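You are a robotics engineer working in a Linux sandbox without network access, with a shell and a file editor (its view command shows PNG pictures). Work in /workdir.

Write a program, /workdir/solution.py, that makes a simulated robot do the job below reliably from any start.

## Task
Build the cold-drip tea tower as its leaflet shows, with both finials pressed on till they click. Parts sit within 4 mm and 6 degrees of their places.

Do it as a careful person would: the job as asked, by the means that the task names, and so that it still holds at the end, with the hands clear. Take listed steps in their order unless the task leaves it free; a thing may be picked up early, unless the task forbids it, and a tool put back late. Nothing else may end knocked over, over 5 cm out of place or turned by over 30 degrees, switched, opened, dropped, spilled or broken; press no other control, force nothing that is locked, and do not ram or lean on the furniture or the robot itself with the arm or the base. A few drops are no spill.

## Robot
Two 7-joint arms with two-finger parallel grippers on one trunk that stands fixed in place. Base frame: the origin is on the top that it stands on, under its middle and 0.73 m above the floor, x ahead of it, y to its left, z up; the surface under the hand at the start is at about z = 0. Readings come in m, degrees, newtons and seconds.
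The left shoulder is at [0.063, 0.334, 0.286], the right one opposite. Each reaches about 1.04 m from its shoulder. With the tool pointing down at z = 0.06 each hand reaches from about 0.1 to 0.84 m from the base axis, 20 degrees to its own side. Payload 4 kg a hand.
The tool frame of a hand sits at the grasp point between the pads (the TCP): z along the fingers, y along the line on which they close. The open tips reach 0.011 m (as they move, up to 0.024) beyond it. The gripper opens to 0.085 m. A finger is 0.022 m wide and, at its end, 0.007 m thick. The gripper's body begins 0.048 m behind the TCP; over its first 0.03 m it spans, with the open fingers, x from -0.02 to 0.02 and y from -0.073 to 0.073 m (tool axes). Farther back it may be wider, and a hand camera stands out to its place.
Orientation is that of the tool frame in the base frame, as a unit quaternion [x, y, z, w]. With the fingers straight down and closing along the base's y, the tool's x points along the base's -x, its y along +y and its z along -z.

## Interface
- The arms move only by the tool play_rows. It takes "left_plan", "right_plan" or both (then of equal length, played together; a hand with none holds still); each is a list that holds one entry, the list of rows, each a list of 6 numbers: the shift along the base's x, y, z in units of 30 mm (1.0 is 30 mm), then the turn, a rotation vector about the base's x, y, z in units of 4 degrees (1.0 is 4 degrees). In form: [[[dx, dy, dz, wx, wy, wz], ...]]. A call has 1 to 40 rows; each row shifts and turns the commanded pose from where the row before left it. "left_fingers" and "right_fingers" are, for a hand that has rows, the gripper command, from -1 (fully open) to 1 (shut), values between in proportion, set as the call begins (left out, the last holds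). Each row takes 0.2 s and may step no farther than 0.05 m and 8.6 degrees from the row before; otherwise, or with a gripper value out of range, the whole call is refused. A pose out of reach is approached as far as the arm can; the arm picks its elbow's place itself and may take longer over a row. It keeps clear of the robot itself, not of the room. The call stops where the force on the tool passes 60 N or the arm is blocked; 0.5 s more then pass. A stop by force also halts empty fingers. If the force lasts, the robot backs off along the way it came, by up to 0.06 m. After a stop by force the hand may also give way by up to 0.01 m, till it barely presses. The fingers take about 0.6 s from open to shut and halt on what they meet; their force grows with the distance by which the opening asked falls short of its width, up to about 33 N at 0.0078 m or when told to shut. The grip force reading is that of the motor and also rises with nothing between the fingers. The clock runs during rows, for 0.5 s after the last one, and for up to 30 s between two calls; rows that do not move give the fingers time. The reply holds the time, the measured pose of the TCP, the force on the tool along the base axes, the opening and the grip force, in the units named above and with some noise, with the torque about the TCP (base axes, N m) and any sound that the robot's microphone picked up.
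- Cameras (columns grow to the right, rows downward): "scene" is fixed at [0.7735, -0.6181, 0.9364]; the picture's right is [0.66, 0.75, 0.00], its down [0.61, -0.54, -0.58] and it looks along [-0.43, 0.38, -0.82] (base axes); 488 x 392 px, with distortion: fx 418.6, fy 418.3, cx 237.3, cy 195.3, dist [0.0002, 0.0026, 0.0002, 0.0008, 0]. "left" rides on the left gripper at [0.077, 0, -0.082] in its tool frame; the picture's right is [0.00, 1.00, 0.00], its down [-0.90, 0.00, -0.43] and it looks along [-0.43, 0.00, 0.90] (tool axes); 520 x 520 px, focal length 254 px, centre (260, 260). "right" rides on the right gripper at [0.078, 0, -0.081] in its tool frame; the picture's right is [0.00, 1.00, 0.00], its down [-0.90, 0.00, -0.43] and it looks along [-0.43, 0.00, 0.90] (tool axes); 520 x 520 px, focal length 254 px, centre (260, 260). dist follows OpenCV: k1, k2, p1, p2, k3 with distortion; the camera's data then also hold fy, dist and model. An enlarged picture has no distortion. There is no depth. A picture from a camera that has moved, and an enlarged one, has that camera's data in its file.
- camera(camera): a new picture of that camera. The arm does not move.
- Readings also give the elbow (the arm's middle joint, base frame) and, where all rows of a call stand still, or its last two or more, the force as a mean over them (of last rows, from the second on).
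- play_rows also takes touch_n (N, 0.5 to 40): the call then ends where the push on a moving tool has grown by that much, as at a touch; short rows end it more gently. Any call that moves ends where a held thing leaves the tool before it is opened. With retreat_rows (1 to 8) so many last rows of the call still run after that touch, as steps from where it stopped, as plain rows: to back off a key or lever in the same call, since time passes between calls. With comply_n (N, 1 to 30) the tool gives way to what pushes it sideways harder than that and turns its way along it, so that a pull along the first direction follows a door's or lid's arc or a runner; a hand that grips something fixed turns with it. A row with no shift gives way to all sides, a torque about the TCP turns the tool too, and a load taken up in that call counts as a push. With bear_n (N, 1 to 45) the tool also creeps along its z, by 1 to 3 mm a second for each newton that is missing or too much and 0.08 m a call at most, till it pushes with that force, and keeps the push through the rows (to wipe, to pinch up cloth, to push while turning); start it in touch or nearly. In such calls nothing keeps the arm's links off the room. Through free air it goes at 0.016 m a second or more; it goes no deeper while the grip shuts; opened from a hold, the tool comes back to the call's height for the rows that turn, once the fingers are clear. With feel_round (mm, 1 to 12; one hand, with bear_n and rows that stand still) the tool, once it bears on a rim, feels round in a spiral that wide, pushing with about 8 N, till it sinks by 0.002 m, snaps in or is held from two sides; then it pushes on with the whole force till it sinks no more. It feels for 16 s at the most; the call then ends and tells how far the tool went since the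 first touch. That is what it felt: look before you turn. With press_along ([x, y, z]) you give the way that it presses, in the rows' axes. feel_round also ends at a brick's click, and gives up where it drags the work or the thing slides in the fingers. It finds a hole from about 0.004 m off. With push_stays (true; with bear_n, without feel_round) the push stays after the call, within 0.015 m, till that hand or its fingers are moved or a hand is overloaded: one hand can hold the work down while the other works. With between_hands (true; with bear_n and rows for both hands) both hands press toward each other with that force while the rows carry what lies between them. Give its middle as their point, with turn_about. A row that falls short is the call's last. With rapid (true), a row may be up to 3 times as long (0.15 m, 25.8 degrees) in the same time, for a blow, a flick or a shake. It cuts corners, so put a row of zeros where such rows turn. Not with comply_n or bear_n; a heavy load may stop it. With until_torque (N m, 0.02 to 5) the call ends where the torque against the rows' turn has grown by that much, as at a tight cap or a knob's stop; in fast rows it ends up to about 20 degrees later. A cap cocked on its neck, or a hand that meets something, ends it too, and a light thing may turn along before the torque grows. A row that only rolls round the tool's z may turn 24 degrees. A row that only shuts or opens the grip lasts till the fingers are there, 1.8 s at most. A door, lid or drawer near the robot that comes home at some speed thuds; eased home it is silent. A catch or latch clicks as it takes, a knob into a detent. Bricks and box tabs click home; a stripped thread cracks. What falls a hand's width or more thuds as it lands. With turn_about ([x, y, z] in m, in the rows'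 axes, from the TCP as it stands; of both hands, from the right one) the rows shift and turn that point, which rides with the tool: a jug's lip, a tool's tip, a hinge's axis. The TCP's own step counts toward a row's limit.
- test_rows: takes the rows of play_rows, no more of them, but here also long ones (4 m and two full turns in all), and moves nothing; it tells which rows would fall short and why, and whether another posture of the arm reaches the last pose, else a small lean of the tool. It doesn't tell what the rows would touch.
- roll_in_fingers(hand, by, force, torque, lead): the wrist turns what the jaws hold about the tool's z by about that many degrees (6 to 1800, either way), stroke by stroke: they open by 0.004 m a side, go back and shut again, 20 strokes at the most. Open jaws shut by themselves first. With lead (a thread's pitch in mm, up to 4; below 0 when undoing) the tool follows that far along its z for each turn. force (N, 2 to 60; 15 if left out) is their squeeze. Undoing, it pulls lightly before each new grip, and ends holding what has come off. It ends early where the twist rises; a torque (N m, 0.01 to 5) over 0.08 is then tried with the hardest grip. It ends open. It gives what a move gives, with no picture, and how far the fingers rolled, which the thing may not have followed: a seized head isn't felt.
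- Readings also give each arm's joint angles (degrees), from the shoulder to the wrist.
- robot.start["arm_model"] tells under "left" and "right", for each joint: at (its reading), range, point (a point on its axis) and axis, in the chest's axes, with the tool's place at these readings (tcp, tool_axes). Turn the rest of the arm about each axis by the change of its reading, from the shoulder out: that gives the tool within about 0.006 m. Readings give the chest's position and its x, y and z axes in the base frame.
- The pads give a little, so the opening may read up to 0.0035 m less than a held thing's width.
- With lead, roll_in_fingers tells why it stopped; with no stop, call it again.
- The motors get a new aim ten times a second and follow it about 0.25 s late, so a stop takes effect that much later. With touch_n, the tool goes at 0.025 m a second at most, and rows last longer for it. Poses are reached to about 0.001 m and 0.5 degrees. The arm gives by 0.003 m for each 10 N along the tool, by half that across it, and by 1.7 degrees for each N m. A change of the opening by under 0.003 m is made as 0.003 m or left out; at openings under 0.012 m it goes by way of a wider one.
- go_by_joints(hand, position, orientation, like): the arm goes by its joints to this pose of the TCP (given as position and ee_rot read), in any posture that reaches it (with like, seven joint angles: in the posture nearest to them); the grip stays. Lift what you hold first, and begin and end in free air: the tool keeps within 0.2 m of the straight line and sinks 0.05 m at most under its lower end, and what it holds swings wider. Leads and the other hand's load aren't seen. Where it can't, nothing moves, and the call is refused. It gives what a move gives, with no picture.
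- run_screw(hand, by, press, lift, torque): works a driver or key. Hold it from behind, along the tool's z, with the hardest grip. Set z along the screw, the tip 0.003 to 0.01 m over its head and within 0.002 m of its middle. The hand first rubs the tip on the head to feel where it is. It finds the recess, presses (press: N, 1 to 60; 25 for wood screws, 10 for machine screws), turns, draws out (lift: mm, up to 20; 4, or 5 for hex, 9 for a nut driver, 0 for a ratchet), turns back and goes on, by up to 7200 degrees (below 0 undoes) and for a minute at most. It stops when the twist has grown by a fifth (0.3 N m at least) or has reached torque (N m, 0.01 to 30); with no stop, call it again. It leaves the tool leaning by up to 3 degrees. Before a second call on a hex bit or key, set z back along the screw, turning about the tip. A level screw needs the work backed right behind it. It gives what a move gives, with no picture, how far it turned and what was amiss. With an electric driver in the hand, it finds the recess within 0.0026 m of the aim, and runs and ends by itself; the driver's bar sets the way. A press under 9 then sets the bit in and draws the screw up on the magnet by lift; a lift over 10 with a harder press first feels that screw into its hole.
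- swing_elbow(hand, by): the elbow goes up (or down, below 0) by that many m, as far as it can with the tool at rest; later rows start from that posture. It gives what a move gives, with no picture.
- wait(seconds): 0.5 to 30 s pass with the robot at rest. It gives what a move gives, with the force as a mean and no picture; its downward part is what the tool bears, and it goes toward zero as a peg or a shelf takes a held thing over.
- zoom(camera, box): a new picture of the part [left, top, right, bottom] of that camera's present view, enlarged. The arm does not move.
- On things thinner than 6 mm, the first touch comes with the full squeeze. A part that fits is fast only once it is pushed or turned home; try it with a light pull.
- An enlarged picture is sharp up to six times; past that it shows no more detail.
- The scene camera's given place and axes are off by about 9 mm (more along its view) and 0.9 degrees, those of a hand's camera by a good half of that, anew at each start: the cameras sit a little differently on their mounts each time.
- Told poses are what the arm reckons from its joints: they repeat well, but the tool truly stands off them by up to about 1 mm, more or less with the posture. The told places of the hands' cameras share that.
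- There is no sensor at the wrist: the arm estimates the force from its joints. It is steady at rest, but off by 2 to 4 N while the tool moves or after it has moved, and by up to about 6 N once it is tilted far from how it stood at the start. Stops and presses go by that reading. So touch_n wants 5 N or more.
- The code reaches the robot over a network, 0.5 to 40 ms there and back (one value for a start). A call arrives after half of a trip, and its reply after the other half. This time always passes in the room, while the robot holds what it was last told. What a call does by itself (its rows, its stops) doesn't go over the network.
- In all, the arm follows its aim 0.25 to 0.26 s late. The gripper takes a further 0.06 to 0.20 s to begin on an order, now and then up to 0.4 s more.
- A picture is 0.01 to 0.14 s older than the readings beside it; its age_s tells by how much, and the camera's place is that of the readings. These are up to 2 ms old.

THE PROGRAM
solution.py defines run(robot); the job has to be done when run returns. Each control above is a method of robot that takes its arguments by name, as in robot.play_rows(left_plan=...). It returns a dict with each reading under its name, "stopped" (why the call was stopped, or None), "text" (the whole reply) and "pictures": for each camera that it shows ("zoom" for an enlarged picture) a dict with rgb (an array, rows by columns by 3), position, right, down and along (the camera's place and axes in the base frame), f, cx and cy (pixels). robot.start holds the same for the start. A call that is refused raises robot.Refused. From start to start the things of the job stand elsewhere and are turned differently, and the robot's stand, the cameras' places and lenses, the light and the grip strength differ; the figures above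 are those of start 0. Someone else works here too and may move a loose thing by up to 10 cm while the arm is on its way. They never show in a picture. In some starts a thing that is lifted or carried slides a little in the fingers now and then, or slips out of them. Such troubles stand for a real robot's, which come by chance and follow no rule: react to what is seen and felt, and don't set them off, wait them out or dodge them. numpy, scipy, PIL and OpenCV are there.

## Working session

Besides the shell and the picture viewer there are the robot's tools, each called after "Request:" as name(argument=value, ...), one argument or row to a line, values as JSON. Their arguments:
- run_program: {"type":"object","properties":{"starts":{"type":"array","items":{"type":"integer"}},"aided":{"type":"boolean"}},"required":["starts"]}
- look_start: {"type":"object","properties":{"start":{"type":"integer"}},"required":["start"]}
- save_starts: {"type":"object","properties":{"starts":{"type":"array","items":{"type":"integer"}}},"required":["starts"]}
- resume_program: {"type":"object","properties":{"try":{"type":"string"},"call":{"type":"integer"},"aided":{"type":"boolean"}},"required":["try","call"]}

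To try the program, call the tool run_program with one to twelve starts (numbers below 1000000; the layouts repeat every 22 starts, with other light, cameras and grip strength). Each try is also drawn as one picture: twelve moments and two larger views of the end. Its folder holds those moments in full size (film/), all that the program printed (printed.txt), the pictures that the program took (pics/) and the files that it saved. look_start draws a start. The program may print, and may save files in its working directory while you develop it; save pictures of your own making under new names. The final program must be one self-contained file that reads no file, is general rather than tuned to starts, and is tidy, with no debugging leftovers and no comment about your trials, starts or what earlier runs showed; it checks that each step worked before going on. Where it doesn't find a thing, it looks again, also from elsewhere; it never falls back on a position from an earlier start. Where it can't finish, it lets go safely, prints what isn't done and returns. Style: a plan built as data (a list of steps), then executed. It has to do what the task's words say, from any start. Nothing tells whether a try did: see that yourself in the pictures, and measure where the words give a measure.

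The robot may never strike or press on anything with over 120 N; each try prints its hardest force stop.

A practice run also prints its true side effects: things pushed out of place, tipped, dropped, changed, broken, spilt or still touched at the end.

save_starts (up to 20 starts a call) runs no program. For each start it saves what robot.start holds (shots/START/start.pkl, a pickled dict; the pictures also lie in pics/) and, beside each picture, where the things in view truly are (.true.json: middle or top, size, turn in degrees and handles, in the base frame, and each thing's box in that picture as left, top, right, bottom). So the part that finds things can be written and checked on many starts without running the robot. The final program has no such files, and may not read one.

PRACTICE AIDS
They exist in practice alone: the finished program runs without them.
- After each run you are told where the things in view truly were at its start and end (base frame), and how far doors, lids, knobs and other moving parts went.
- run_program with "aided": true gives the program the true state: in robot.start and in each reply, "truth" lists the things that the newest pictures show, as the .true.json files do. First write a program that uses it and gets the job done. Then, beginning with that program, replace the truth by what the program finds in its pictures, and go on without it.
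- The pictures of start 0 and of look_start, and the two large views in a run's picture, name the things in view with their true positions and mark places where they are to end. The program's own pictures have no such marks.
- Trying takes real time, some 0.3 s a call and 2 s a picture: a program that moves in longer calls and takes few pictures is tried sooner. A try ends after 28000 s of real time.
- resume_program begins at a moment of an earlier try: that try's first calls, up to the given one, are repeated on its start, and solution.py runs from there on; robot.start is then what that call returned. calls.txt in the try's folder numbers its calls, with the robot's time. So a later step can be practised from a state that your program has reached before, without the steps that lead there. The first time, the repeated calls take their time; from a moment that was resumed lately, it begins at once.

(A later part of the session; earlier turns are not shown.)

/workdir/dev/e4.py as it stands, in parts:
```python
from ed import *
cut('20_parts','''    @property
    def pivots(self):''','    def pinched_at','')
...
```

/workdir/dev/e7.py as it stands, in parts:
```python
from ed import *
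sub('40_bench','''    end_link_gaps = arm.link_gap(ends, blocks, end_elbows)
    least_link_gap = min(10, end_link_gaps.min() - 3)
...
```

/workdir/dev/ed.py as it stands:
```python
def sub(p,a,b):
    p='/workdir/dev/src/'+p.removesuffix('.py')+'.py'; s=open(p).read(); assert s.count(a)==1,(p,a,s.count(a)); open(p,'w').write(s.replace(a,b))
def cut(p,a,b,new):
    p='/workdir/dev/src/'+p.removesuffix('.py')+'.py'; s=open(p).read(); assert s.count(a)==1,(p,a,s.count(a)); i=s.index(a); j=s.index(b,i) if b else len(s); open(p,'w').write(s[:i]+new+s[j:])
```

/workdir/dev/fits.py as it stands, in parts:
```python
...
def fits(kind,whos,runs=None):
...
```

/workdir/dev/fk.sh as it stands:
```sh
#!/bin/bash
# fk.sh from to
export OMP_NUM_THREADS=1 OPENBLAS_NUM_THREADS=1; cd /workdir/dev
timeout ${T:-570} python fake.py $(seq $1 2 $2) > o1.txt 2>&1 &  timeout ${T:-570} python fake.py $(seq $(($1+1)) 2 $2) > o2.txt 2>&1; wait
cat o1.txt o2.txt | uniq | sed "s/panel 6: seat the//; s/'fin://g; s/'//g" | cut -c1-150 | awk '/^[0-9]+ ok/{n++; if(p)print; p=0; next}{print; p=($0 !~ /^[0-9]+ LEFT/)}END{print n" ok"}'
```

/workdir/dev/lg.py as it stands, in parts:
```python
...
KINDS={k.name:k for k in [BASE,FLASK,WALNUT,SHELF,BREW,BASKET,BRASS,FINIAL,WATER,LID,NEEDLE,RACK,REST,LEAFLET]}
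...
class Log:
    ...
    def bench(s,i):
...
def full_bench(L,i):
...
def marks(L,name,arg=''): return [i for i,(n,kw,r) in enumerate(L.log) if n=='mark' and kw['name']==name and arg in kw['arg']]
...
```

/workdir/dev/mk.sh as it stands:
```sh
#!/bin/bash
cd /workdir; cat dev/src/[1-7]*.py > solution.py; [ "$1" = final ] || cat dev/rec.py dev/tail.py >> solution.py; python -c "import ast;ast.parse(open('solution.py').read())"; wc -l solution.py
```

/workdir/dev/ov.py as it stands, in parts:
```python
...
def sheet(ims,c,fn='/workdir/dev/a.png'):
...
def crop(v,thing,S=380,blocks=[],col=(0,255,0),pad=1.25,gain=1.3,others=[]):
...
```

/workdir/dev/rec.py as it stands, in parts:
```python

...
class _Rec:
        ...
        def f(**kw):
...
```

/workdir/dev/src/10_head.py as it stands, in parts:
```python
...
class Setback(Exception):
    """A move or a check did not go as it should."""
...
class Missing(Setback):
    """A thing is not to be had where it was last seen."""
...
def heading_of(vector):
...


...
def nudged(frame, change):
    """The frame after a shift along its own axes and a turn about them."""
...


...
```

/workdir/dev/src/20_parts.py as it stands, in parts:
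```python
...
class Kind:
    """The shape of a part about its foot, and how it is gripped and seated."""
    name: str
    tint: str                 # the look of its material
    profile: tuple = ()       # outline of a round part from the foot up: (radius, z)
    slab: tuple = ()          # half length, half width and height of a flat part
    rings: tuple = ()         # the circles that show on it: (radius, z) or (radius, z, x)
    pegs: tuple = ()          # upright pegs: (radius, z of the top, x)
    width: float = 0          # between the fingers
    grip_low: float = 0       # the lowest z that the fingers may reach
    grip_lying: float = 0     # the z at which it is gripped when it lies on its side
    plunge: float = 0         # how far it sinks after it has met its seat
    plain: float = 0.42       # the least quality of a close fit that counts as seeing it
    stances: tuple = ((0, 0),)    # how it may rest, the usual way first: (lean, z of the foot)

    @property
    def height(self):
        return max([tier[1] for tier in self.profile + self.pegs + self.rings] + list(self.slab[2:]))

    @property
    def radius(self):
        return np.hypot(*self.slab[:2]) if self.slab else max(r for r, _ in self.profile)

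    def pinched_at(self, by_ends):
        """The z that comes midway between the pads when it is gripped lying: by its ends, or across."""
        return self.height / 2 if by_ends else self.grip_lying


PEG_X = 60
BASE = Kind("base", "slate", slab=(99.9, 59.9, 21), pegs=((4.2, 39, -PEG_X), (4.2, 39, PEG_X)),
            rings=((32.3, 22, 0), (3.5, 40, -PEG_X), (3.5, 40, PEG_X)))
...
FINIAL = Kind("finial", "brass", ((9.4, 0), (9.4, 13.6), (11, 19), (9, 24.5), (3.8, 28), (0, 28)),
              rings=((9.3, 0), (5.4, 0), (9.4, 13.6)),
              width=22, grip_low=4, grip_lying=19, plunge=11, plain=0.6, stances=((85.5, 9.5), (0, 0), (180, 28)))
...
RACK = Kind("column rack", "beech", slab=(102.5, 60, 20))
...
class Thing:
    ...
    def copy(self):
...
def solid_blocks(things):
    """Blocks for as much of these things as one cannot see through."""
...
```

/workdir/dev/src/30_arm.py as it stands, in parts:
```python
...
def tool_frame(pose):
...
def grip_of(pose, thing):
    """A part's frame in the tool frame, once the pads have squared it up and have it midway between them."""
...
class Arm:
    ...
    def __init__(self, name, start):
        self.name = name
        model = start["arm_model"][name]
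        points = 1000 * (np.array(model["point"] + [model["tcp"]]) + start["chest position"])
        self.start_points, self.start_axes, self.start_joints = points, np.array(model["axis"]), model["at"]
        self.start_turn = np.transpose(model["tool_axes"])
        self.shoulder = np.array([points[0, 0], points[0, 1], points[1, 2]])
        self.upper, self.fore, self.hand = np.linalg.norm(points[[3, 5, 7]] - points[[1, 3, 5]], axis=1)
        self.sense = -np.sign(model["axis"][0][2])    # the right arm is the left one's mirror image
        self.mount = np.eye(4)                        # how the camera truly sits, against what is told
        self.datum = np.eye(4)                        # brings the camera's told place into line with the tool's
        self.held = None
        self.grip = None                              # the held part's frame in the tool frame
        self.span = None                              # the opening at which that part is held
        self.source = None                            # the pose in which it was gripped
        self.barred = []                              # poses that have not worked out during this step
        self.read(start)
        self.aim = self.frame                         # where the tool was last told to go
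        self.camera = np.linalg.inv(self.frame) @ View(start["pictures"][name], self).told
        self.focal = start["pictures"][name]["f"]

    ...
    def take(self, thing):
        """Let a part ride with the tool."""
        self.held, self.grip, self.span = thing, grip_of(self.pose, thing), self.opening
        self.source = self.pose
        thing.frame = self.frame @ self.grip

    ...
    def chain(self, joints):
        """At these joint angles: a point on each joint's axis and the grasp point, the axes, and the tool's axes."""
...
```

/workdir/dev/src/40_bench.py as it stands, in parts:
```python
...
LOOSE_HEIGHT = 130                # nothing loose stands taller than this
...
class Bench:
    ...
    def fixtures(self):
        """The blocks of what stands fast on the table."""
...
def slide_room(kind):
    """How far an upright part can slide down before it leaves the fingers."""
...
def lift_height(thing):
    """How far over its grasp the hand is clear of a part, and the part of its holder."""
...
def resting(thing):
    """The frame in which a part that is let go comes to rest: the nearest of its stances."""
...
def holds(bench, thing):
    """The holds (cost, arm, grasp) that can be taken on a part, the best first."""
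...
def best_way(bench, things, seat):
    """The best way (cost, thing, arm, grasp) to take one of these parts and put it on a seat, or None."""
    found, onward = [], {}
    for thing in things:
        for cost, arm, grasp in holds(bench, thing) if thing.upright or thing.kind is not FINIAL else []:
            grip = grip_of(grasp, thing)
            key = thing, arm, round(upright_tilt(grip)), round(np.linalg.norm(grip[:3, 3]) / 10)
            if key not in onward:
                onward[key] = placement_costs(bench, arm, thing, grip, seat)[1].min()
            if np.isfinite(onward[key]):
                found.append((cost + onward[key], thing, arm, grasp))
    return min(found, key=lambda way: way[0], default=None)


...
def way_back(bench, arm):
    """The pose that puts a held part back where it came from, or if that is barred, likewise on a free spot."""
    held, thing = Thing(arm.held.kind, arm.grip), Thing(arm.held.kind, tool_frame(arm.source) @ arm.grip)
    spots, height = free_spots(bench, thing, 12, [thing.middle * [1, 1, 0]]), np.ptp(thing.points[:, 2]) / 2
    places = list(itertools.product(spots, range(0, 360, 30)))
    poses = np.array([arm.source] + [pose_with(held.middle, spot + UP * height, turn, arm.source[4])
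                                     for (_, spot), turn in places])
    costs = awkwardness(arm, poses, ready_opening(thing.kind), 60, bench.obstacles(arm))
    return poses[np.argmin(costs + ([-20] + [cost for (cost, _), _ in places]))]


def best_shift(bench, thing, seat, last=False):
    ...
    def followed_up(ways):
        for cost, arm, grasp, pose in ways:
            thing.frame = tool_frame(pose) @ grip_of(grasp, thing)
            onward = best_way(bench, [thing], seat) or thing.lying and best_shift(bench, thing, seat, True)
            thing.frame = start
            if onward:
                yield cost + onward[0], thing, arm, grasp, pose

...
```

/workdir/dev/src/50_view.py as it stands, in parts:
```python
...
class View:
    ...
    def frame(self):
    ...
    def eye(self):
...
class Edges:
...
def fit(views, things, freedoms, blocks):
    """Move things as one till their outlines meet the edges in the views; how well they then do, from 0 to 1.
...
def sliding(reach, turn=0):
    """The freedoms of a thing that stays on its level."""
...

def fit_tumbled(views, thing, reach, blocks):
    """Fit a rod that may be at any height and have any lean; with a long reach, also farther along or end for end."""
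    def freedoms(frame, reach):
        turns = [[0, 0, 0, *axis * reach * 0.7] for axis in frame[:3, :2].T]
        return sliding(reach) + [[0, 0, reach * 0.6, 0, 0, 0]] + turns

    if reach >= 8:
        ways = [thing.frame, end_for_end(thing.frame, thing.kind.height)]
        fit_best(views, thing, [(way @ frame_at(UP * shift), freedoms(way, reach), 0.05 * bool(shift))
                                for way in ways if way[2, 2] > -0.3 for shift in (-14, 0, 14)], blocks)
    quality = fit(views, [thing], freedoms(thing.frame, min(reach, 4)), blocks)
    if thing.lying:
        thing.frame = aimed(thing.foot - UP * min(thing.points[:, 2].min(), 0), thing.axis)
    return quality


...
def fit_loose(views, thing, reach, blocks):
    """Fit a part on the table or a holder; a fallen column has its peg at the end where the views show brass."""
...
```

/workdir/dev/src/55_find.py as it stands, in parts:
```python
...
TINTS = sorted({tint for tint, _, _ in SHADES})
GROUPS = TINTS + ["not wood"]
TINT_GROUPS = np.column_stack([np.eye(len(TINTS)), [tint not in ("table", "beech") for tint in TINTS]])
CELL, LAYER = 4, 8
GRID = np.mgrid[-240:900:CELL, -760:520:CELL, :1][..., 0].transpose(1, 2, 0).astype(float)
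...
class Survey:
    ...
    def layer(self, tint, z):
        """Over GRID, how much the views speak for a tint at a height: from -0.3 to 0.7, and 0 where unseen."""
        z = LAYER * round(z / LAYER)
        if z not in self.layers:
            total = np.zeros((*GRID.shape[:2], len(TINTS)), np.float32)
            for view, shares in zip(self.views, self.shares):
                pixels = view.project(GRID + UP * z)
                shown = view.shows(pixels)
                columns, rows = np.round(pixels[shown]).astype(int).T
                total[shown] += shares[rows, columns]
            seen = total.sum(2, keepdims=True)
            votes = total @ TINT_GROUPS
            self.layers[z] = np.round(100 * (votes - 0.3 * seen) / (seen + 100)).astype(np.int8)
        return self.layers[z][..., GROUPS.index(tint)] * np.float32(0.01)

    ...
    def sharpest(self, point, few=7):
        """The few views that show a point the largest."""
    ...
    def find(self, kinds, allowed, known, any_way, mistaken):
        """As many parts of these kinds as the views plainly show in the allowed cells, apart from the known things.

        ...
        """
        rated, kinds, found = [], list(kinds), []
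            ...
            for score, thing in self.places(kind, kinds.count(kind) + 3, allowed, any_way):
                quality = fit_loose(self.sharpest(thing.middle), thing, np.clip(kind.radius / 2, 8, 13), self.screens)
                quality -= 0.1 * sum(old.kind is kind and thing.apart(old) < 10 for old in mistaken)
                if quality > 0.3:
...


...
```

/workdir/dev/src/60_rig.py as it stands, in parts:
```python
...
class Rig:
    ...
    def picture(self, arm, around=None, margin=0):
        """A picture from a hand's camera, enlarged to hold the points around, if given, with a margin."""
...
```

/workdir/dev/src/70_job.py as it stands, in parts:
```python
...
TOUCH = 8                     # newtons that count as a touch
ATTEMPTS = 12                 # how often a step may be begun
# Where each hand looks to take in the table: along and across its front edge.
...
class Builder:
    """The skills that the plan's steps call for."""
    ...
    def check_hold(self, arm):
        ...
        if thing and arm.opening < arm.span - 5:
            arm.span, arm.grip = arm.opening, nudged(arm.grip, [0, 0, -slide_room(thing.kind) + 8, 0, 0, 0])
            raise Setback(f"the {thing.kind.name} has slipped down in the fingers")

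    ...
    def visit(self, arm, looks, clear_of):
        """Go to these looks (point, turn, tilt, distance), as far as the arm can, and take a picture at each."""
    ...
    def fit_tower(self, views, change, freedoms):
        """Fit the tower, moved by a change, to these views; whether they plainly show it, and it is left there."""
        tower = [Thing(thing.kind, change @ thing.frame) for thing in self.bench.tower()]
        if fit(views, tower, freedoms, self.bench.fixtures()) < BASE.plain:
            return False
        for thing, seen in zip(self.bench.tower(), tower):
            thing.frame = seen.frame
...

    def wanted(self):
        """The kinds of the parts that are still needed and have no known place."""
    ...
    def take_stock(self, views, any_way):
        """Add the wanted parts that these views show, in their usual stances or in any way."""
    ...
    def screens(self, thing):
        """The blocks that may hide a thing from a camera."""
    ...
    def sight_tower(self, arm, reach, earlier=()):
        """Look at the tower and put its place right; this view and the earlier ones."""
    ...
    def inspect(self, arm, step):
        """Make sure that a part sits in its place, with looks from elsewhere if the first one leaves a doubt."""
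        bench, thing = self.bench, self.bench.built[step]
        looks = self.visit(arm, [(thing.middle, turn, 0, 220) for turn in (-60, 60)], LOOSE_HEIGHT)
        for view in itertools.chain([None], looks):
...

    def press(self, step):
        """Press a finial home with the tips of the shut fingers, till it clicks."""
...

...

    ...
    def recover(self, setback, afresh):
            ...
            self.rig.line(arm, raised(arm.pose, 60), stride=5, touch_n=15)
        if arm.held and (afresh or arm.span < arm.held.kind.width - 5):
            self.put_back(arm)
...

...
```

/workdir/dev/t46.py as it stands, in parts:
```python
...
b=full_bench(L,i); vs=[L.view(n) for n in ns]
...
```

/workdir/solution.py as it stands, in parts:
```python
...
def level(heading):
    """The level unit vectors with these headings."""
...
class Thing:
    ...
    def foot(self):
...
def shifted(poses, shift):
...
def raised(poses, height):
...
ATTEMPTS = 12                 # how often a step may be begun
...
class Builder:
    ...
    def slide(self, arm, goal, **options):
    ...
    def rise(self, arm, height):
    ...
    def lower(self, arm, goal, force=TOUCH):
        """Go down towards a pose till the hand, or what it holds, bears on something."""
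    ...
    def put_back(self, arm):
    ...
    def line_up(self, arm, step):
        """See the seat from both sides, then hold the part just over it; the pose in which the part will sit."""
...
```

```bash
cd /workdir/dev; python - <<'E'
from ed import *
# glints count as glass
sub('55_find','''GROUPS = TINTS + ["not wood"]
TINT_GROUPS = np.column_stack([np.eye(len(TINTS)), [tint not in ("table", "beech") for tint in TINTS]])
''','''# The tints that speak for each look; a glint on glass is as white as paper.
LOOKS = {tint: {tint} for tint in TINTS} | {"glass": {"glass", "paper"}, "not wood": {*TINTS} - {"table", "beech"}}
VOTES = np.array([[tint in tints for tints in LOOKS.values()] for tint in TINTS], float)
''')
sub('55_find','votes = total @ TINT_GROUPS','votes = total @ VOTES')
sub('55_find','self.layers[z][..., GROUPS.index(tint)]','self.layers[z][..., list(LOOKS).index(tint)]')
sub('55_find','''                quality = fit_loose(self.sharpest(thing.middle), thing, np.clip(kind.radius / 2, 8, 13), self.screens)
''','''                reach = np.clip(0.6 * kind.radius, 8, 16)
                quality = fit_loose(self.sharpest(thing.middle), thing, reach, self.screens)
''')
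# a hold that is not good enough for seating
sub('20_parts','''    @property
    def heading(self):''','''    @property
    def grips_true(self):
        """Whether the pads will hold it straight enough to seat it; a finial, being a ball, has to stand for that."""
        return self.kind is not FINIAL or self.upright and not self.tumbled

    @property
    def heading(self):''')
sub('30_arm','''        self.source = None                            # the pose in which it was gripped
''','''        self.source = None                            # the pose in which it was gripped
        self.holds_true = False                       # whether that grip is good enough to seat it
''')
sub('30_arm','''        self.source = self.pose
''','''        self.source, self.holds_true = self.pose, thing.grips_true
''')
sub('40_bench','holds(bench, thing) if thing.upright or thing.kind is not FINIAL else []','holds(bench, thing) if thing.grips_true else []')
sub('40_bench','''            thing.frame = tool_frame(pose) @ grip_of(grasp, thing)
''','''            thing.frame = resting(Thing(thing.kind, tool_frame(pose) @ grip_of(grasp, thing)))
''')
sub('40_bench','''    """The pose that puts a held part back where it came from, or if that is barred, likewise on a free spot."""''',
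'''    """The pose that puts a held part back in its place off the tower, or else likewise on a free spot."""''')
sub('40_bench','''    return poses[np.argmin(costs + ([-20] + [cost for (cost, _), _ in places]))]''',
'''    off_tower = np.linalg.norm((thing.middle - bench.base.foot)[:2]) > PEG_X + 8
    return poses[np.argmin(costs + ([-20 if off_tower else np.inf] + [cost for (cost, _), _ in places]))]''')
sub('70_job','''            arm.span, arm.grip = arm.opening, nudged(arm.grip, [0, 0, -slide_room(thing.kind) + 8, 0, 0, 0])
''','''            arm.span, arm.holds_true = arm.opening, False
            arm.grip = nudged(arm.grip, [0, 0, -slide_room(thing.kind) + 8, 0, 0, 0])
''')
sub('70_job','(afresh or arm.span < arm.held.kind.width - 5)','(afresh or not arm.holds_true)')
sub('70_job','ATTEMPTS = 12 ','ATTEMPTS = 16 ')
# tower: stay unless a move explains the views better
cut('70_job','''        tower = [Thing(thing.kind, change @ thing.frame) for thing in self.bench.tower()]''','''        for thing, seen in zip''','''        fits = []
        for share in (0.25, 1):
            tower = [Thing(thing.kind, change @ thing.frame) for thing in self.bench.tower()]
            fits.append((fit(views, tower, np.multiply(freedoms, share), self.bench.fixtures()), tower))
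        quality, tower = max(fits, key=lambda pair: pair[0])
        if quality < BASE.plain:
            return False
''')
# a part that sits askew
cut('50_view','def fit_tumbled(','''    if reach >= 8:
        ways''','''def tumbling(thing, reach):
    """The freedoms of a part that may also be higher or lower and lean any way."""
    turn = 42 * reach / max(thing.kind.radius, thing.kind.height / 2)
    axes = thing.frame[:3, :3 if thing.kind.slab else 2].T
    return sliding(reach) + [[0, 0, reach * 0.6, 0, 0, 0]] + [[0, 0, 0, *axis * turn] for axis in axes]


def fit_tumbled(views, thing, reach, blocks):
    """Fit a rod that may be at any height and have any lean; with a long reach, also farther along or end for end."""
''')
sub('50_view','freedoms(way, reach), 0.05','tumbling(thing, reach), 0.05')
sub('50_view','freedoms(thing.frame, min(reach, 4))','tumbling(thing, min(reach, 4))')
cut('70_job','''        bench, thing = self.bench, self.bench.built[step]
        looks''','''    def press(''','''        bench, thing, closes = self.bench, self.bench.built[step], []
        looks = self.visit(arm, [(thing.middle, turn, 0, 220) for turn in (-60, 60)], LOOSE_HEIGHT)
        for view in itertools.chain([None], looks):
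            if view:
                self.sight_tower(arm, 6)
            expected = thing.frame
            closes.append(self.rig.picture(arm, thing.points, 10))
            quality = fit(closes[-1:], [thing], sliding(5, bool(thing.kind.slab)), self.screens(thing))
            if quality > thing.kind.plain and np.linalg.norm(thing.foot - expected[:3, 3]) < 3:
                return
            thing.frame = expected
        del bench.built[step]
        qualities = [fit(closes, [thing], tumbling(thing, reach), self.screens(thing)) for reach in (9, 6, 3)]
        if qualities[-1] < thing.kind.plain or thing.kind.plunge > lift_height(thing):
            raise Missing(thing)
        bench.loose.append(thing)
        raise Setback(f"the {thing.kind.name} sits askew")

''')
E
./mk.sh; cat layouts.py | head -20; cat > t50.py <<'E'
from lg import *
L=Log('029_start127'); b=full_bench(L,929); vs=[L.view(n) for n in (933,942,951)]
# the tower as last fitted
kw=L.log[950][1]; tower=[Thing(KINDS[k],f.copy()) for k,f in zip(kw['kinds'],kw['after'])]; thing=tower[-1]; print(thing.kind.name,thing.foot)
blocks=solid_blocks(tower[:-1]); t0=time.time()
for reach in (9,6,3): print(fit(vs,[thing],tumbling(thing,reach),blocks),thing.middle,thing.lean,heading_of(thing.axis))
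print(time.time()-t0)
sheet([crop(v,thing,blocks=blocks,pad=1.6) for v in vs],3)
E
python t50.py
```

```text
2151 solution.py
import json,pickle,glob,numpy as np,time
src=''.join(open(f).read() for f in sorted(glob.glob('/workdir/dev/'+__import__('os').environ.get('SRC','src')+'/[1-7]*.py')))
exec(compile(src,'src','exec'))
NAMES={'tower base':BASE,'drip flask':FLASK,'walnut column':WALNUT,'brass column':BRASS,'tower shelf':SHELF,'short brew glass':BREW,'leaf basket':BASKET,'tall water glass':WATER,'tank lid':LID,'drip needle':NEEDLE,'tower finial':FINIAL}
def thing_of(t):
    k=NAMES[t['name']]; c=np.array(t['centre'])*1000.
    f=frame_at(c,t['yaw']+180,t['tilt']) if t['tilt']>30 else frame_at(c,t['yaw'])
    f[:3,3]=c-f[:3,2]*k.height/2
    return Thing(k,f)
def truth_of(s):
    th={}
    for c in ['scene','left','right']:
        for t in json.load(open(f'/workdir/shots/{s}/pics/000_{c}.true.json'))['things']:
            th[(t['name'],tuple(t['centre']))]=t
    return list(th.values())
def holders_of(loose):
    n=[t for t in loose if t.kind is NEEDLE][0]; cols=[t for t in loose if t.kind in (WALNUT,BRASS)]
    h=heading_of(n.frame[:3,0]); c=n.foot*[1,1,0]-level(h)*73
    sh=[t for t in loose if t.kind is SHELF]
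    return [Thing(RACK,frame_at(c,h)),Thing(REST,frame_at((sh[0].foot+sh[1].foot)/2*[1,1,0],heading_of(sh[0].frame[:3,0])))]
finial [273.59  96.43 224.  ]
0.5801849378669527 [275.26  97.49 243.21] 11.382470489552393 -11.542201417448393
0.8215033864057838 [277.13  96.82 241.79] 21.899697480525308 -12.772639162769103
0.8182897027800665 [277.12  96.83 241.86] 21.73494948310549 -12.856036263274401
0.34172987937927246
```

View /workdir/dev/a.png

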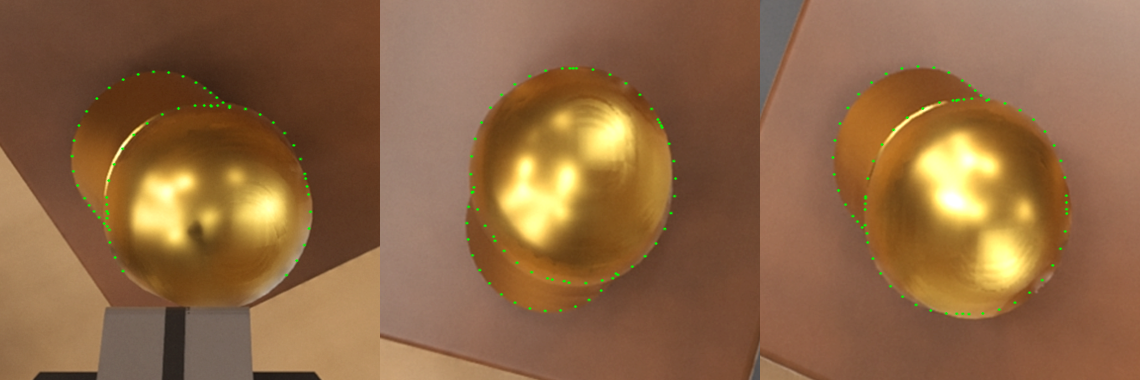

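```bash
cd /workdir/dev; cat > t51.py <<'E'
# the first survey again, against the places believed at the first step (as later put right by close looks)
from lg import *
for run in sorted(sum((glob.glob('/workdir/runs/'+g+'/log.pkl') for g in sys.argv[1:]),[])):
    run=run.split('/')[-2]; L=Log(run); i=marks(L,'seat')[0]; b=full_bench(L,i); j=marks(L,'search')[0]
    mounts=L.log[i][1]['mounts']; last={}
    for n,kw,r in L.log[:j]:
        if n=='view': last[L.log[kw['n']][1]['camera']]=kw
    vs=[L.view(kw['n']) for n,kw,r in L.log[:j] if n=='view' and L.log[kw['n']][0]=='camera']
    for h,kw in last.items(): L.arms[h].mount=mounts[h]; L.arms[h].datum=kw['datum']; L.arms[h].camera=kw['camera']
    old=b.loose+[t for t in b.holders if t.kind is RACK]; b.loose=[]; b.holders=[]
    B=Builder.__new__(Builder); B.bench=b; B.rig=type('R',(),dict(arms=b.arms)); t0=time.time()
    B.take_stock(vs,False); out=[]
    for t in b.loose+b.holders:
        d=min([np.linalg.norm(o.middle-t.middle) for o in old if o.kind is t.kind] or [999])
        if d>1.5: out.append((t.kind.name,round(d,1)))
    print(run,len(old),len(b.loose+b.holders),out,[k.name for k in B.wanted()],'%.0fs'%(time.time()-t0),flush=True)
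E
export OMP_NUM_THREADS=1 OPENBLAS_NUM_THREADS=1; python t46.py 029_start109 121 4; (timeout 540 python t51.py '029*' '023*' '028*' > o1.txt 2>&1 & timeout 540 python t51.py '027*' '024*' '022*' > o2.txt 2>&1; wait); cat o1.txt o2.txt
```

```text
['flask'] [123, 126, 129, 132]
   scores [0.5, 0.19, 0.38, 0.27]
   cand flask [ 60. 200.  40.] -> [ 54. 203.  40.] 0 0 4 q 0.45
   cand flask [ 16. 200.  40.] -> [ 31. 206.  40.] 0 0 4 q 0.23
   cand flask [ 36. 204.  29.] -> [ 43. 202.  29.] -9 90 4 q 0.24
   cand flask [ 80. 204.  29.] -> [ 73. 202.  29.] -3 90 4 q 0.24
[('flask', array([ 54., 203.,  40.]), 0)]
Traceback (most recent call last):
  File "/workdir/dev/t51.py", line 9, in <module>
    for h,kw in last.items(): L.arms[h].mount=mounts[h]; L.arms[h].datum=kw['datum']; L.arms[h].camera=kw['camera']
                                                                         ~~^^^^^^^^^
KeyError: 'datum'
Traceback (most recent call last):
  File "/workdir/dev/t51.py", line 9, in <module>
    for h,kw in last.items(): L.arms[h].mount=mounts[h]; L.arms[h].datum=kw['datum']; L.arms[h].camera=kw['camera']
                                                                         ~~^^^^^^^^^
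KeyError: 'datum'
```

```bash
cd /workdir/dev; export OMP_NUM_THREADS=1 OPENBLAS_NUM_THREADS=1; sed -i "s/L.arms\[h\].datum=kw\['datum'\]; L.arms\[h\].camera=kw\['camera'\]/L.arms[h].datum=kw.get('datum',np.eye(4)); L.arms[h].camera=kw.get('camera',L.arms[h].camera)/" t51.py; (timeout 560 python t51.py '029*' '023*' '028*' > o1.txt 2>&1 & timeout 560 python t51.py '027*' '024*' '022*' > o2.txt 2>&1; wait); cat o1.txt o2.txt
```

```text
023_start37 15 15 [('finial', np.float64(3.6))] [] 16s
023_start39 15 15 [('lid', np.float64(1.8)), ('brass column', np.float64(1.7)), ('finial', np.float64(2.9)), ('finial', np.float64(1.5)), ('walnut column', np.float64(2.5)), ('leaf basket', np.float64(1.7)), ('drip needle', np.float64(2.6)), ('column rack', np.float64(1.8))] [] 17s
023_start40 15 15 [('finial', np.float64(2.8)), ('leaf basket', np.float64(1.7)), ('brew glass', np.float64(1.7))] [] 17s
023_start49 15 15 [('brass column', np.float64(2.3)), ('finial', np.float64(4.1))] [] 17s
023_start50 15 15 [('brass column', np.float64(1.6)), ('finial', np.float64(1.8)), ('finial', np.float64(3.6)), ('walnut column', np.float64(1.7)), ('drip needle', np.float64(1.7)), ('column rack', np.float64(2.0))] [] 17s
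023_start52 15 15 [('brass column', np.float64(2.0))] [] 16s
028_start46 15 15 [('finial', np.float64(2.0)), ('leaf basket', np.float64(2.0)), ('walnut column', np.float64(1.9)), ('walnut column', np.float64(2.1))] [] 16s
028_start48 15 15 [] [] 16s
028_start53 15 15 [('brass column', np.float64(3.0)), ('flask', np.float64(2.9)), ('walnut column', np.float64(2.0))] [] 16s
028_start55 15 15 [('finial', np.float64(4.5)), ('walnut column', np.float64(10.3))] [] 16s
029_start104 15 15 [('lid', np.float64(2.0)), ('walnut column', np.float64(2.4)), ('finial', np.float64(3.3)), ('finial', np.float64(1.5)), ('flask', np.float64(2.0))] [] 16s
029_start109 15 15 [('lid', np.float64(1.9)), ('walnut column', np.float64(2.2)), ('finial', np.float64(2.5)), ('flask', np.float64(1.9)), ('brass column', np.float64(4.0)), ('walnut column', np.float64(2.0))] [] 16s
029_start115 15 15 [('brass column', np.float64(1.9)), ('walnut column', np.float64(1.5)), ('column rack', np.float64(1.7))] [] 16s
029_start123 15 15 [('brass column', np.float64(3.7)), ('walnut column', np.float64(1.6)), ('leaf basket', np.float64(2.0)), ('drip needle', np.float64(1.8))] [] 17s
029_start127 15 15 [('finial', np.float64(1.5)), ('walnut column', np.float64(1.7)), ('finial', np.float64(1.7)), ('leaf basket', np.float64(1.8)), ('column rack', np.float64(1.7))] [] 16s
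029_start132 15 15 [('lid', np.float64(1.8)), ('finial', np.float64(1.7))] [] 17s
022_start29 15 15 [('brass column', np.float64(1.7))] [] 18s
022_start31 15 15 [] [] 16s
022_start35 15 15 [] [] 18s
022_start36 15 15 [('walnut column', np.float64(6.1)), ('finial', np.float64(2.8)), ('brass column', np.float64(3.2))] [] 16s
022_start38 15 15 [('walnut column', np.float64(6.4))] [] 17s
022_start43 15 15 [('flask', np.float64(1.6)), ('column rack', np.float64(2.3))] [] 16s
024_start39 15 15 [('brass column', np.float64(1.8)), ('finial', np.float64(1.7)), ('walnut column', np.float64(2.1)), ('leaf basket', np.float64(1.7))] [] 16s
024_start41 15 15 [] [] 16s
024_start42 15 15 [('leaf basket', np.float64(1.5))] [] 16s
024_start49 15 15 [('brass column', np.float64(2.5))] [] 17s
024_start51 15 15 [('finial', np.float64(1.9)), ('leaf basket', np.float64(2.3)), ('brass column', np.float64(2.2)), ('brew glass', np.float64(2.0)), ('water glass', np.float64(2.4))] [] 16s
024_start56 15 15 [('finial', np.float64(5.4)), ('leaf basket', np.float64(1.6))] [] 18s
027_start39 15 15 [('walnut column', np.float64(1.7)), ('finial', np.float64(2.0)), ('leaf basket', np.float64(2.0)), ('column rack', np.float64(1.6))] [] 16s
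027_start42 15 15 [('leaf basket', np.float64(1.7)), ('drip needle', np.float64(1.7))] [] 15s
027_start56 15 15 [('finial', np.float64(5.0))] [] 17s
027_start60 15 15 [('lid', np.float64(1.7)), ('finial', np.float64(2.2)), ('finial', np.float64(3.0)), ('water glass', np.float64(1.9))] [] 16s
027_start65 15 15 [('brew glass', np.float64(1.6))] [] 16s
027_start71 15 15 [] [] 16s
```

```bash
cd /workdir/dev; export OMP_NUM_THREADS=1 OPENBLAS_NUM_THREADS=1; sed -e 's/        if d>1.5: out.append((t.kind.name,round(d,1)))/        if d>5: out.append((t.kind.name,t.middle.round(0),[o.middle.round(0) for o in old if o.kind is t.kind],[x["centre"] for x in L.st["truth"] if "walnut" in x["name"]]))/' t51.py > t52.py; (python t52.py '028_start55' '022_start36' > o1.txt 2>&1 & SRC=src_027 python t52.py '028_start55' '022_start36'  > o2.txt 2>&1; wait); cat o1.txt o2.txt
```

```text
022_start36 15 15 [('walnut column', array([ 686., -313.,   66.]), [array([ 625., -261.,   66.]), array([ 681., -310.,   66.])], [[0.681, -0.311, 0.067], [0.625, -0.261, 0.067]])] [] 16s
028_start55 15 15 [('walnut column', array([ 674., -333.,   66.]), [array([ 632., -271.,   66.]), array([ 683., -338.,   66.])], [[0.674, -0.333, 0.067], [0.632, -0.27, 0.067]])] [] 17s
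022_start36 15 15 [('walnut column', array([ 686., -313.,   66.]), [array([ 625., -261.,   66.]), array([ 681., -310.,   66.])], [[0.681, -0.311, 0.067], [0.625, -0.261, 0.067]])] [] 16s
028_start55 15 15 [('walnut column', array([ 674., -333.,   66.]), [array([ 632., -271.,   66.]), array([ 683., -338.,   66.])], [[0.674, -0.333, 0.067], [0.632, -0.27, 0.067]])] [] 16s
```

```bash
cd /workdir/dev; ./fk.sh 0 43
```

```text
 finial (second): no clear path for the right hand
8 ok [l43>-41, r15>15, r-42>43] u18 354s 33s
 finial (second): no clear path for the left hand
24 ok [r43>-41, l29>30, l29>-55] u19 362s 27s
 finial (second): no clear path for the right hand
30 ok [r29>-54, r0>0, r-49>35] u15 336s 28s
 finial (second): the finial cannot be reached
 finial (second): no finial was found
38 LEFT 5 [r44>-41] u8 201s 8s
 finial (second): no clear path for the right hand
5 ok [l44>-40, r14>15, r37>-47] u16 368s 53s
 finial (first): no clear path for the right hand
 finial (second): no clear path for the right hand
27 ok [r38>-47, r0>0, r43>-41] u17 363s 40s
43 ok
```

```bash
cd /workdir/dev; cat drop2_tail.py; cat > cock_tail.py <<'E'

# dev: seat the first offered finial / lid / glass off its place, and let go there
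_o=Builder.offer; _seen=set()
def _offer(s,arm,step,along,across):
    off={'finial':4.2,'lid':5,'brew glass':4.5,'leaf basket':3.5,'water glass':4.5}.get(step.kind.name)
    if off is None or step in _seen: return _o(s,arm,step,along,across)
    _seen.add(step); goal=s.line_up(arm,step); goal=shifted(goal,off*level(goal[3]+(0 if step.x<=0 else 180)))
    s.slide(arm,raised(goal,step.kind.plunge+10),stride=5,touch_n=14)
    s.lower(arm,raised(goal,-4),14); print('  hook',step,'foot over seat %.1f'%(arm.held.foot[2]-step.z))
    if step.kind is not FINIAL and arm.held.foot[2]-step.z>20:
        s.rise(arm,25); return False
    return True
Builder.offer=_offer
E
./mk.sh; cat cock_tail.py >> ../solution.py
```

```text
# ---- dev only: let parts fall once at the end of the first lift
_pick0 = Builder.pick; _DROPPED = []
def _pick(self, arm, thing, grasp):
    ok = _pick0(self, arm, thing, grasp); n = len(self.bench.built)
    if ok and n not in _DROPPED:
        _DROPPED.append(n); rng = np.random.default_rng(n + int(abs(self.bench.base.foot[0]) * 10))
        self.slide(arm, shifted(pose_of(arm.aim), [*rng.normal(0, 1.0, 2), 0]))
        self.rig.fingers(arm, min(arm.opening + 7, 85)); self.rig.call('wait', seconds=1); self.rig.fingers(arm, 0)
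        print('dropped', thing.kind.name); self.check_hold(arm)
    return ok
Builder.pick = _pick
2151 solution.py
```

Request:
run_program(
  starts=[127,132,123],
  aided=true,
)

```text
start 127: the program ran to its end; ended at 2529 s after 1250 calls; force stops 0; side effects: none; picture: runs/030_start127/film.png
truly, at the start (base frame, m): tower base middle [0.333, 0.097, 0.02], turned 179.0 degrees; drip flask middle [0.315, -0.065, 0.04], turned 112.0 degrees; walnut column middle [0.651, 0.237, 0.067], turned 177.0 degrees; brass column middle [0.647, 0.167, 0.059], turned 177.0 degrees; tower shelf middle [0.604, 0.065, 0.021], turned -158.0 degrees; walnut column middle [0.576, 0.241, 0.067], turned 177.0 degrees; brass column middle [0.572, 0.171, 0.059], turned 177.0 degrees; tower shelf middle [0.637, -0.019, 0.021], turned -158.0 degrees; short brew glass middle [0.172, 0.097, 0.032], turned 113.0 degrees; leaf basket middle [0.238, 0.229, 0.024], turned -172.0 degrees; tall water glass middle [0.111, -0.003, 0.044], turned 67.0 degrees; tank lid middle [0.109, 0.211, 0.009], turned -100.0 degrees; drip needle middle [0.509, 0.21, 0.071], turned 177.0 degrees; tower finial middle [0.107, 0.102, 0.011], turned -120.0 degrees; tower finial middle [0.031, 0.138, 0.011], turned 167.0 degrees; leaflet middle [0.425, -0.289, 0.133], turned 171.0 degrees
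truly, at the end (base frame, m): tower base middle [0.333, 0.097, 0.02], turned 179.0 degrees; drip flask middle [0.334, 0.097, 0.056], turned 111.0 degrees; walnut column middle [0.393, 0.095, 0.083], turned -140.0 degrees; brass column middle [0.393, 0.096, 0.18], turned -170.0 degrees; tower shelf middle [0.332, 0.096, 0.217], turned 179.0 degrees; walnut column middle [0.273, 0.097, 0.083], turned 130.0 degrees; brass column middle [0.273, 0.097, 0.18], turned -169.0 degrees; tower shelf middle [0.334, 0.097, 0.122], turned 179.0 degrees; short brew glass middle [0.335, 0.097, 0.145], turned 7.0 degrees; leaf basket middle [0.336, 0.097, 0.163], turned 173.0 degrees; tall water glass middle [0.111, -0.003, 0.044], turned 67.0 degrees; tank lid middle [0.109, 0.211, 0.009], turned -100.0 degrees; drip needle middle [0.509, 0.21, 0.071], turned 177.0 degrees; tower finial middle [0.274, 0.077, 0.232], turned -25.0 degrees; tower finial middle [0.393, 0.096, 0.236], turned -70.0 degrees; leaflet middle [0.425, -0.289, 0.133], turned 171.0 degrees
  hook panel 4: seat the brew glass foot over seat 0.1
  hook panel 4: seat the leaf basket foot over seat -0.6
  hook panel 6: seat the finial (first) foot over seat -0.1
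panel 6: seat the finial (first): the finial is not where it was
panel 6: seat the finial (first): no clear path for the right hand
panel 6: seat the finial (second): no finial was found
  hook panel 6: seat the finial (second) foot over seat -2.4
panel 6: seat the finial (second): the finial is not where it was
panel 6: seat the finial (second): no finial was found
panel 6: seat the finial (second): no finial was found
panel 6: seat the finial (second): no finial was found
panel 6: seat the finial (second): no finial was found
panel 6: seat the finial (second): no finial was found
panel 6: seat the finial (second): no finial was found
panel 6: seat the finial (second): no finial was found
panel 6: seat the finial (second): no finial was found
panel 6: seat the finial (second): no finial was found
panel 6: seat the finial (second): no finial was found
panel 6: seat the finial (second): no finial was found
panel 6: seat the finial (second): no finial was found
panel 6: seat the finial (second): no finial was found
panel 6: seat the finial (second): no finial was found
Not done: panel 6: seat the finial (second); panel 6: press the finial (second); panel 7: seat the water glass; panel 8: seat the lid; panel 8: seat the drip needle
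t 2529.0 real 2013

start 132: the program ran to its end; ended at 1354 s after 702 calls; force stops 0; side effects: tower finial on the floor; picture: runs/030_start132/film.png
truly, at the start (base frame, m): tower base middle [0.293, -0.177, 0.02], turned 139.0 degrees; drip flask middle [0.172, -0.319, 0.04], turned -37.0 degrees; walnut column middle [0.653, -0.323, 0.067], turned 124.0 degrees; brass column middle [0.595, -0.363, 0.059], turned 124.0 degrees; tower shelf middle [0.487, -0.435, 0.021], turned 136.0 degrees; walnut column middle [0.611, -0.261, 0.067], turned 124.0 degrees; brass column middle [0.553, -0.301, 0.059], turned 124.0 degrees; tower shelf middle [0.425, -0.5, 0.021], turned 136.0 degrees; short brew glass middle [0.112, -0.12, 0.032], turned -90.0 degrees; leaf basket middle [0.209, 0.097, 0.024], turned 168.0 degrees; tall water glass middle [0.361, -0.381, 0.044], turned -46.0 degrees; tank lid middle [0.146, -0.023, 0.009], turned 76.0 degrees; drip needle middle [0.546, -0.227, 0.071], turned 124.0 degrees; tower finial middle [0.445, -0.157, 0.011], turned 50.0 degrees; tower finial middle [0.505, -0.121, 0.011], turned 25.0 degrees; shelf rest middle [0.456, -0.468, 0.008], turned 136.0 degrees
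truly, at the end (base frame, m): tower base middle [0.293, -0.177, 0.02], turned 139.0 degrees; drip flask middle [0.294, -0.176, 0.056], turned -48.0 degrees; walnut column middle [0.247, -0.138, 0.083], turned 52.0 degrees; brass column middle [0.338, -0.216, 0.18], turned 92.0 degrees; tower shelf middle [0.293, -0.177, 0.217], turned 139.0 degrees; walnut column middle [0.338, -0.216, 0.083], turned 113.0 degrees; brass column middle [0.247, -0.137, 0.18], turned 128.0 degrees; tower shelf middle [0.293, -0.177, 0.122], turned 139.0 degrees; short brew glass middle [0.294, -0.178, 0.145], turned -56.0 degrees; leaf basket middle [0.294, -0.178, 0.163], turned 127.0 degrees; tall water glass middle [0.361, -0.381, 0.044], turned -46.0 degrees; tank lid middle [0.146, -0.023, 0.009], turned 76.0 degrees; drip needle middle [0.546, -0.227, 0.071], turned 124.0 degrees; tower finial middle [0.683, -0.063, -0.719], turned 70.0 degrees; tower finial middle [0.338, -0.216, 0.236], turned 40.0 degrees; leaflet middle [0.184, -0.623, 0.133], turned 120.0 degrees
  hook panel 4: seat the brew glass foot over seat 0.0
  hook panel 4: seat the leaf basket foot over seat -0.2
  hook panel 6: seat the finial (first) foot over seat 2.6
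panel 6: press the finial (first): the finial did not click
panel 6: press the finial (first): the finial did not click
panel 6: press the finial (first): the finial did not click
panel 6: press the finial (first): the finial sits askew
  hook panel 6: seat the finial (second) foot over seat 0.8
panel 6: seat the finial (second): the finial is not where it was
panel 6: seat the finial (second): the finial cannot be reached
panel 6: seat the finial (second): the finial is not where it was
panel 6: seat the finial (second): the finial is not where it was
panel 6: seat the finial (second): the finial is not where it was
panel 6: seat the finial (second): the finial cannot be reached
panel 6: seat the finial (second): the finial is not where it was
panel 6: seat the finial (second): the finial is not where it was
panel 6: seat the finial (second): the finial is not where it was
panel 6: seat the finial (second): the finial is not where it was
panel 6: seat the finial (second): the finial is not where it was
panel 6: seat the finial (second): the finial is not where it was
panel 6: seat the finial (second): the finial is not where it was
panel 6: seat the finial (second): the finial is not where it was
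panel 6: seat the finial (second): the finial is not where it was
panel 6: seat the finial (second): the finial cannot be reached
Not done: panel 6: seat the finial (second); panel 6: press the finial (second); panel 7: seat the water glass; panel 8: seat the lid; panel 8: seat the drip needle
t 1353.8 real 1232

start 123: the program ran to its end; ended at 2270 s after 1150 calls; force stops 0; side effects: none; picture: runs/030_start123/film.png
truly, at the start (base frame, m): tower base middle [0.38, 0.069, 0.02], turned 6.0 degrees; drip flask middle [0.318, 0.255, 0.04], turned 170.0 degrees; walnut column middle [0.618, 0.29, 0.067], turned 172.0 degrees; brass column middle [0.608, 0.221, 0.059], turned 172.0 degrees; tower shelf middle [0.587, 0.082, 0.021], turned -171.0 degrees; walnut column middle [0.544, 0.301, 0.067], turned 172.0 degrees; brass column middle [0.534, 0.232, 0.059], turned 172.0 degrees; tower shelf middle [0.602, -0.007, 0.021], turned -171.0 degrees; short brew glass middle [-0.069, 0.118, 0.032], turned -124.0 degrees; leaf basket middle [0.213, 0.116, 0.024], turned 175.0 degrees; tall water glass middle [0.231, -0.102, 0.044], turned -77.0 degrees; tank lid middle [0.142, 0.199, 0.009], turned 157.0 degrees; drip needle middle [0.475, 0.276, 0.071], turned 172.0 degrees; tower finial middle [0.152, 0.323, 0.011], turned -164.0 degrees; tower finial middle [0.388, 0.319, 0.011], turned 97.0 degrees; leaflet middle [0.59, -0.191, 0.133], turned -179.0 degrees
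truly, at the end (base frame, m): tower base middle [0.38, 0.069, 0.02], turned 6.0 degrees; drip flask middle [0.381, 0.07, 0.056], turned 156.0 degrees; walnut column middle [0.44, 0.075, 0.083], turned 147.0 degrees; brass column middle [0.321, 0.063, 0.18], turned -167.0 degrees; tower shelf middle [0.381, 0.069, 0.217], turned -174.0 degrees; walnut column middle [0.321, 0.063, 0.083], turned 163.0 degrees; brass column middle [0.44, 0.075, 0.18], turned -168.0 degrees; tower shelf middle [0.381, 0.07, 0.122], turned -174.0 degrees; short brew glass middle [0.382, 0.07, 0.145], turned -148.0 degrees; leaf basket middle [0.383, 0.071, 0.163], turned 177.0 degrees; tall water glass middle [0.231, -0.102, 0.044], turned -77.0 degrees; tank lid middle [0.142, 0.199, 0.009], turned 157.0 degrees; drip needle middle [0.475, 0.276, 0.071], turned 172.0 degrees; tower finial middle [0.321, 0.063, 0.236], turned -115.0 degrees; tower finial middle [0.437, 0.054, 0.232], turned 137.0 degrees; leaflet middle [0.59, -0.191, 0.133], turned -179.0 degrees
panel 2: seat the flask: the flask has slipped down in the fingers
  hook panel 4: seat the brew glass foot over seat 12.9
  hook panel 4: seat the leaf basket foot over seat -0.1
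  hook panel 6: seat the finial (first) foot over seat -0.3
panel 6: seat the finial (first): the finial is not where it was
panel 6: seat the finial (second): the finial is not where it was
  hook panel 6: seat the finial (second) foot over seat 1.4
panel 6: seat the finial (second): the finial is not where it was
panel 6: seat the finial (second): no finial was found
panel 6: seat the finial (second): no finial was found
panel 6: seat the finial (second): no finial was found
panel 6: seat the finial (second): no finial was found
panel 6: seat the finial (second): no finial was found
panel 6: seat the finial (second): no finial was found
panel 6: seat the finial (second): no finial was found
panel 6: seat the finial (second): no finial was found
panel 6: seat the finial (second): no finial was found
panel 6: seat the finial (second): no finial was found
panel 6: seat the finial (second): no finial was found
panel 6: seat the finial (second): no finial was found
panel 6: seat the finial (second): no finial was found
panel 6: seat the finial (second): no finial was found
Not done: panel 6: seat the finial (second); panel 6: press the finial (second); panel 7: seat the water glass; panel 8: seat the lid; panel 8: seat the drip needle
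t 2269.8 real 1813
```

```bash
cd /workdir/dev; cat > off_tail.py <<'E'

# dev: offer the finial off its place, take pictures, and put it back
_o=Builder.offer; ATTEMPTS=40
_OFFS=[(0,0),(2,0),(-2,0),(0,2),(3,0),(-3,0),(0,-3),(4.5,0),(-4.5,0),(0,4.5),(-7,0),(7,0)]
class _End(Exception): pass
def _offer(s,arm,step,along,across):
    if step.kind is not FINIAL: return _o(s,arm,step,along,across)
    if not _OFFS: raise _End
    along,across=_OFFS.pop(0); goal=s.line_up(arm,step); goal=shifted(goal,along*level(goal[3])+across*level(goal[3]+90))
    s.slide(arm,raised(goal,step.kind.plunge+10),stride=5,touch_n=14); out=[]
    for force in (8,14):
        s.lower(arm,raised(goal,-force*0.6),force); v=s.rig.picture(arm,arm.held.points,12); z=arm.held.foot[2]-step.z
        out.append((v.n,round(z,1),[(t['tilt']) for t in _R.log[v.n][2]['truth'] if 'finial' in t['name'] and t['centre'][2]>0.2],arm.force.round(0).tolist()))
        if z<5.5: break
    print('  hook',along,across,'tilt %.0f'%goal[4],out)
    s.rise(arm,35); s.put_back(arm); raise Setback('again')
Builder.offer=_offer
_r1=run
def run(robot):
    try: _r1(robot)
    except _End: pass
E
./mk.sh; cat off_tail.py >> ../solution.py
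```

```text
2151 solution.py
```

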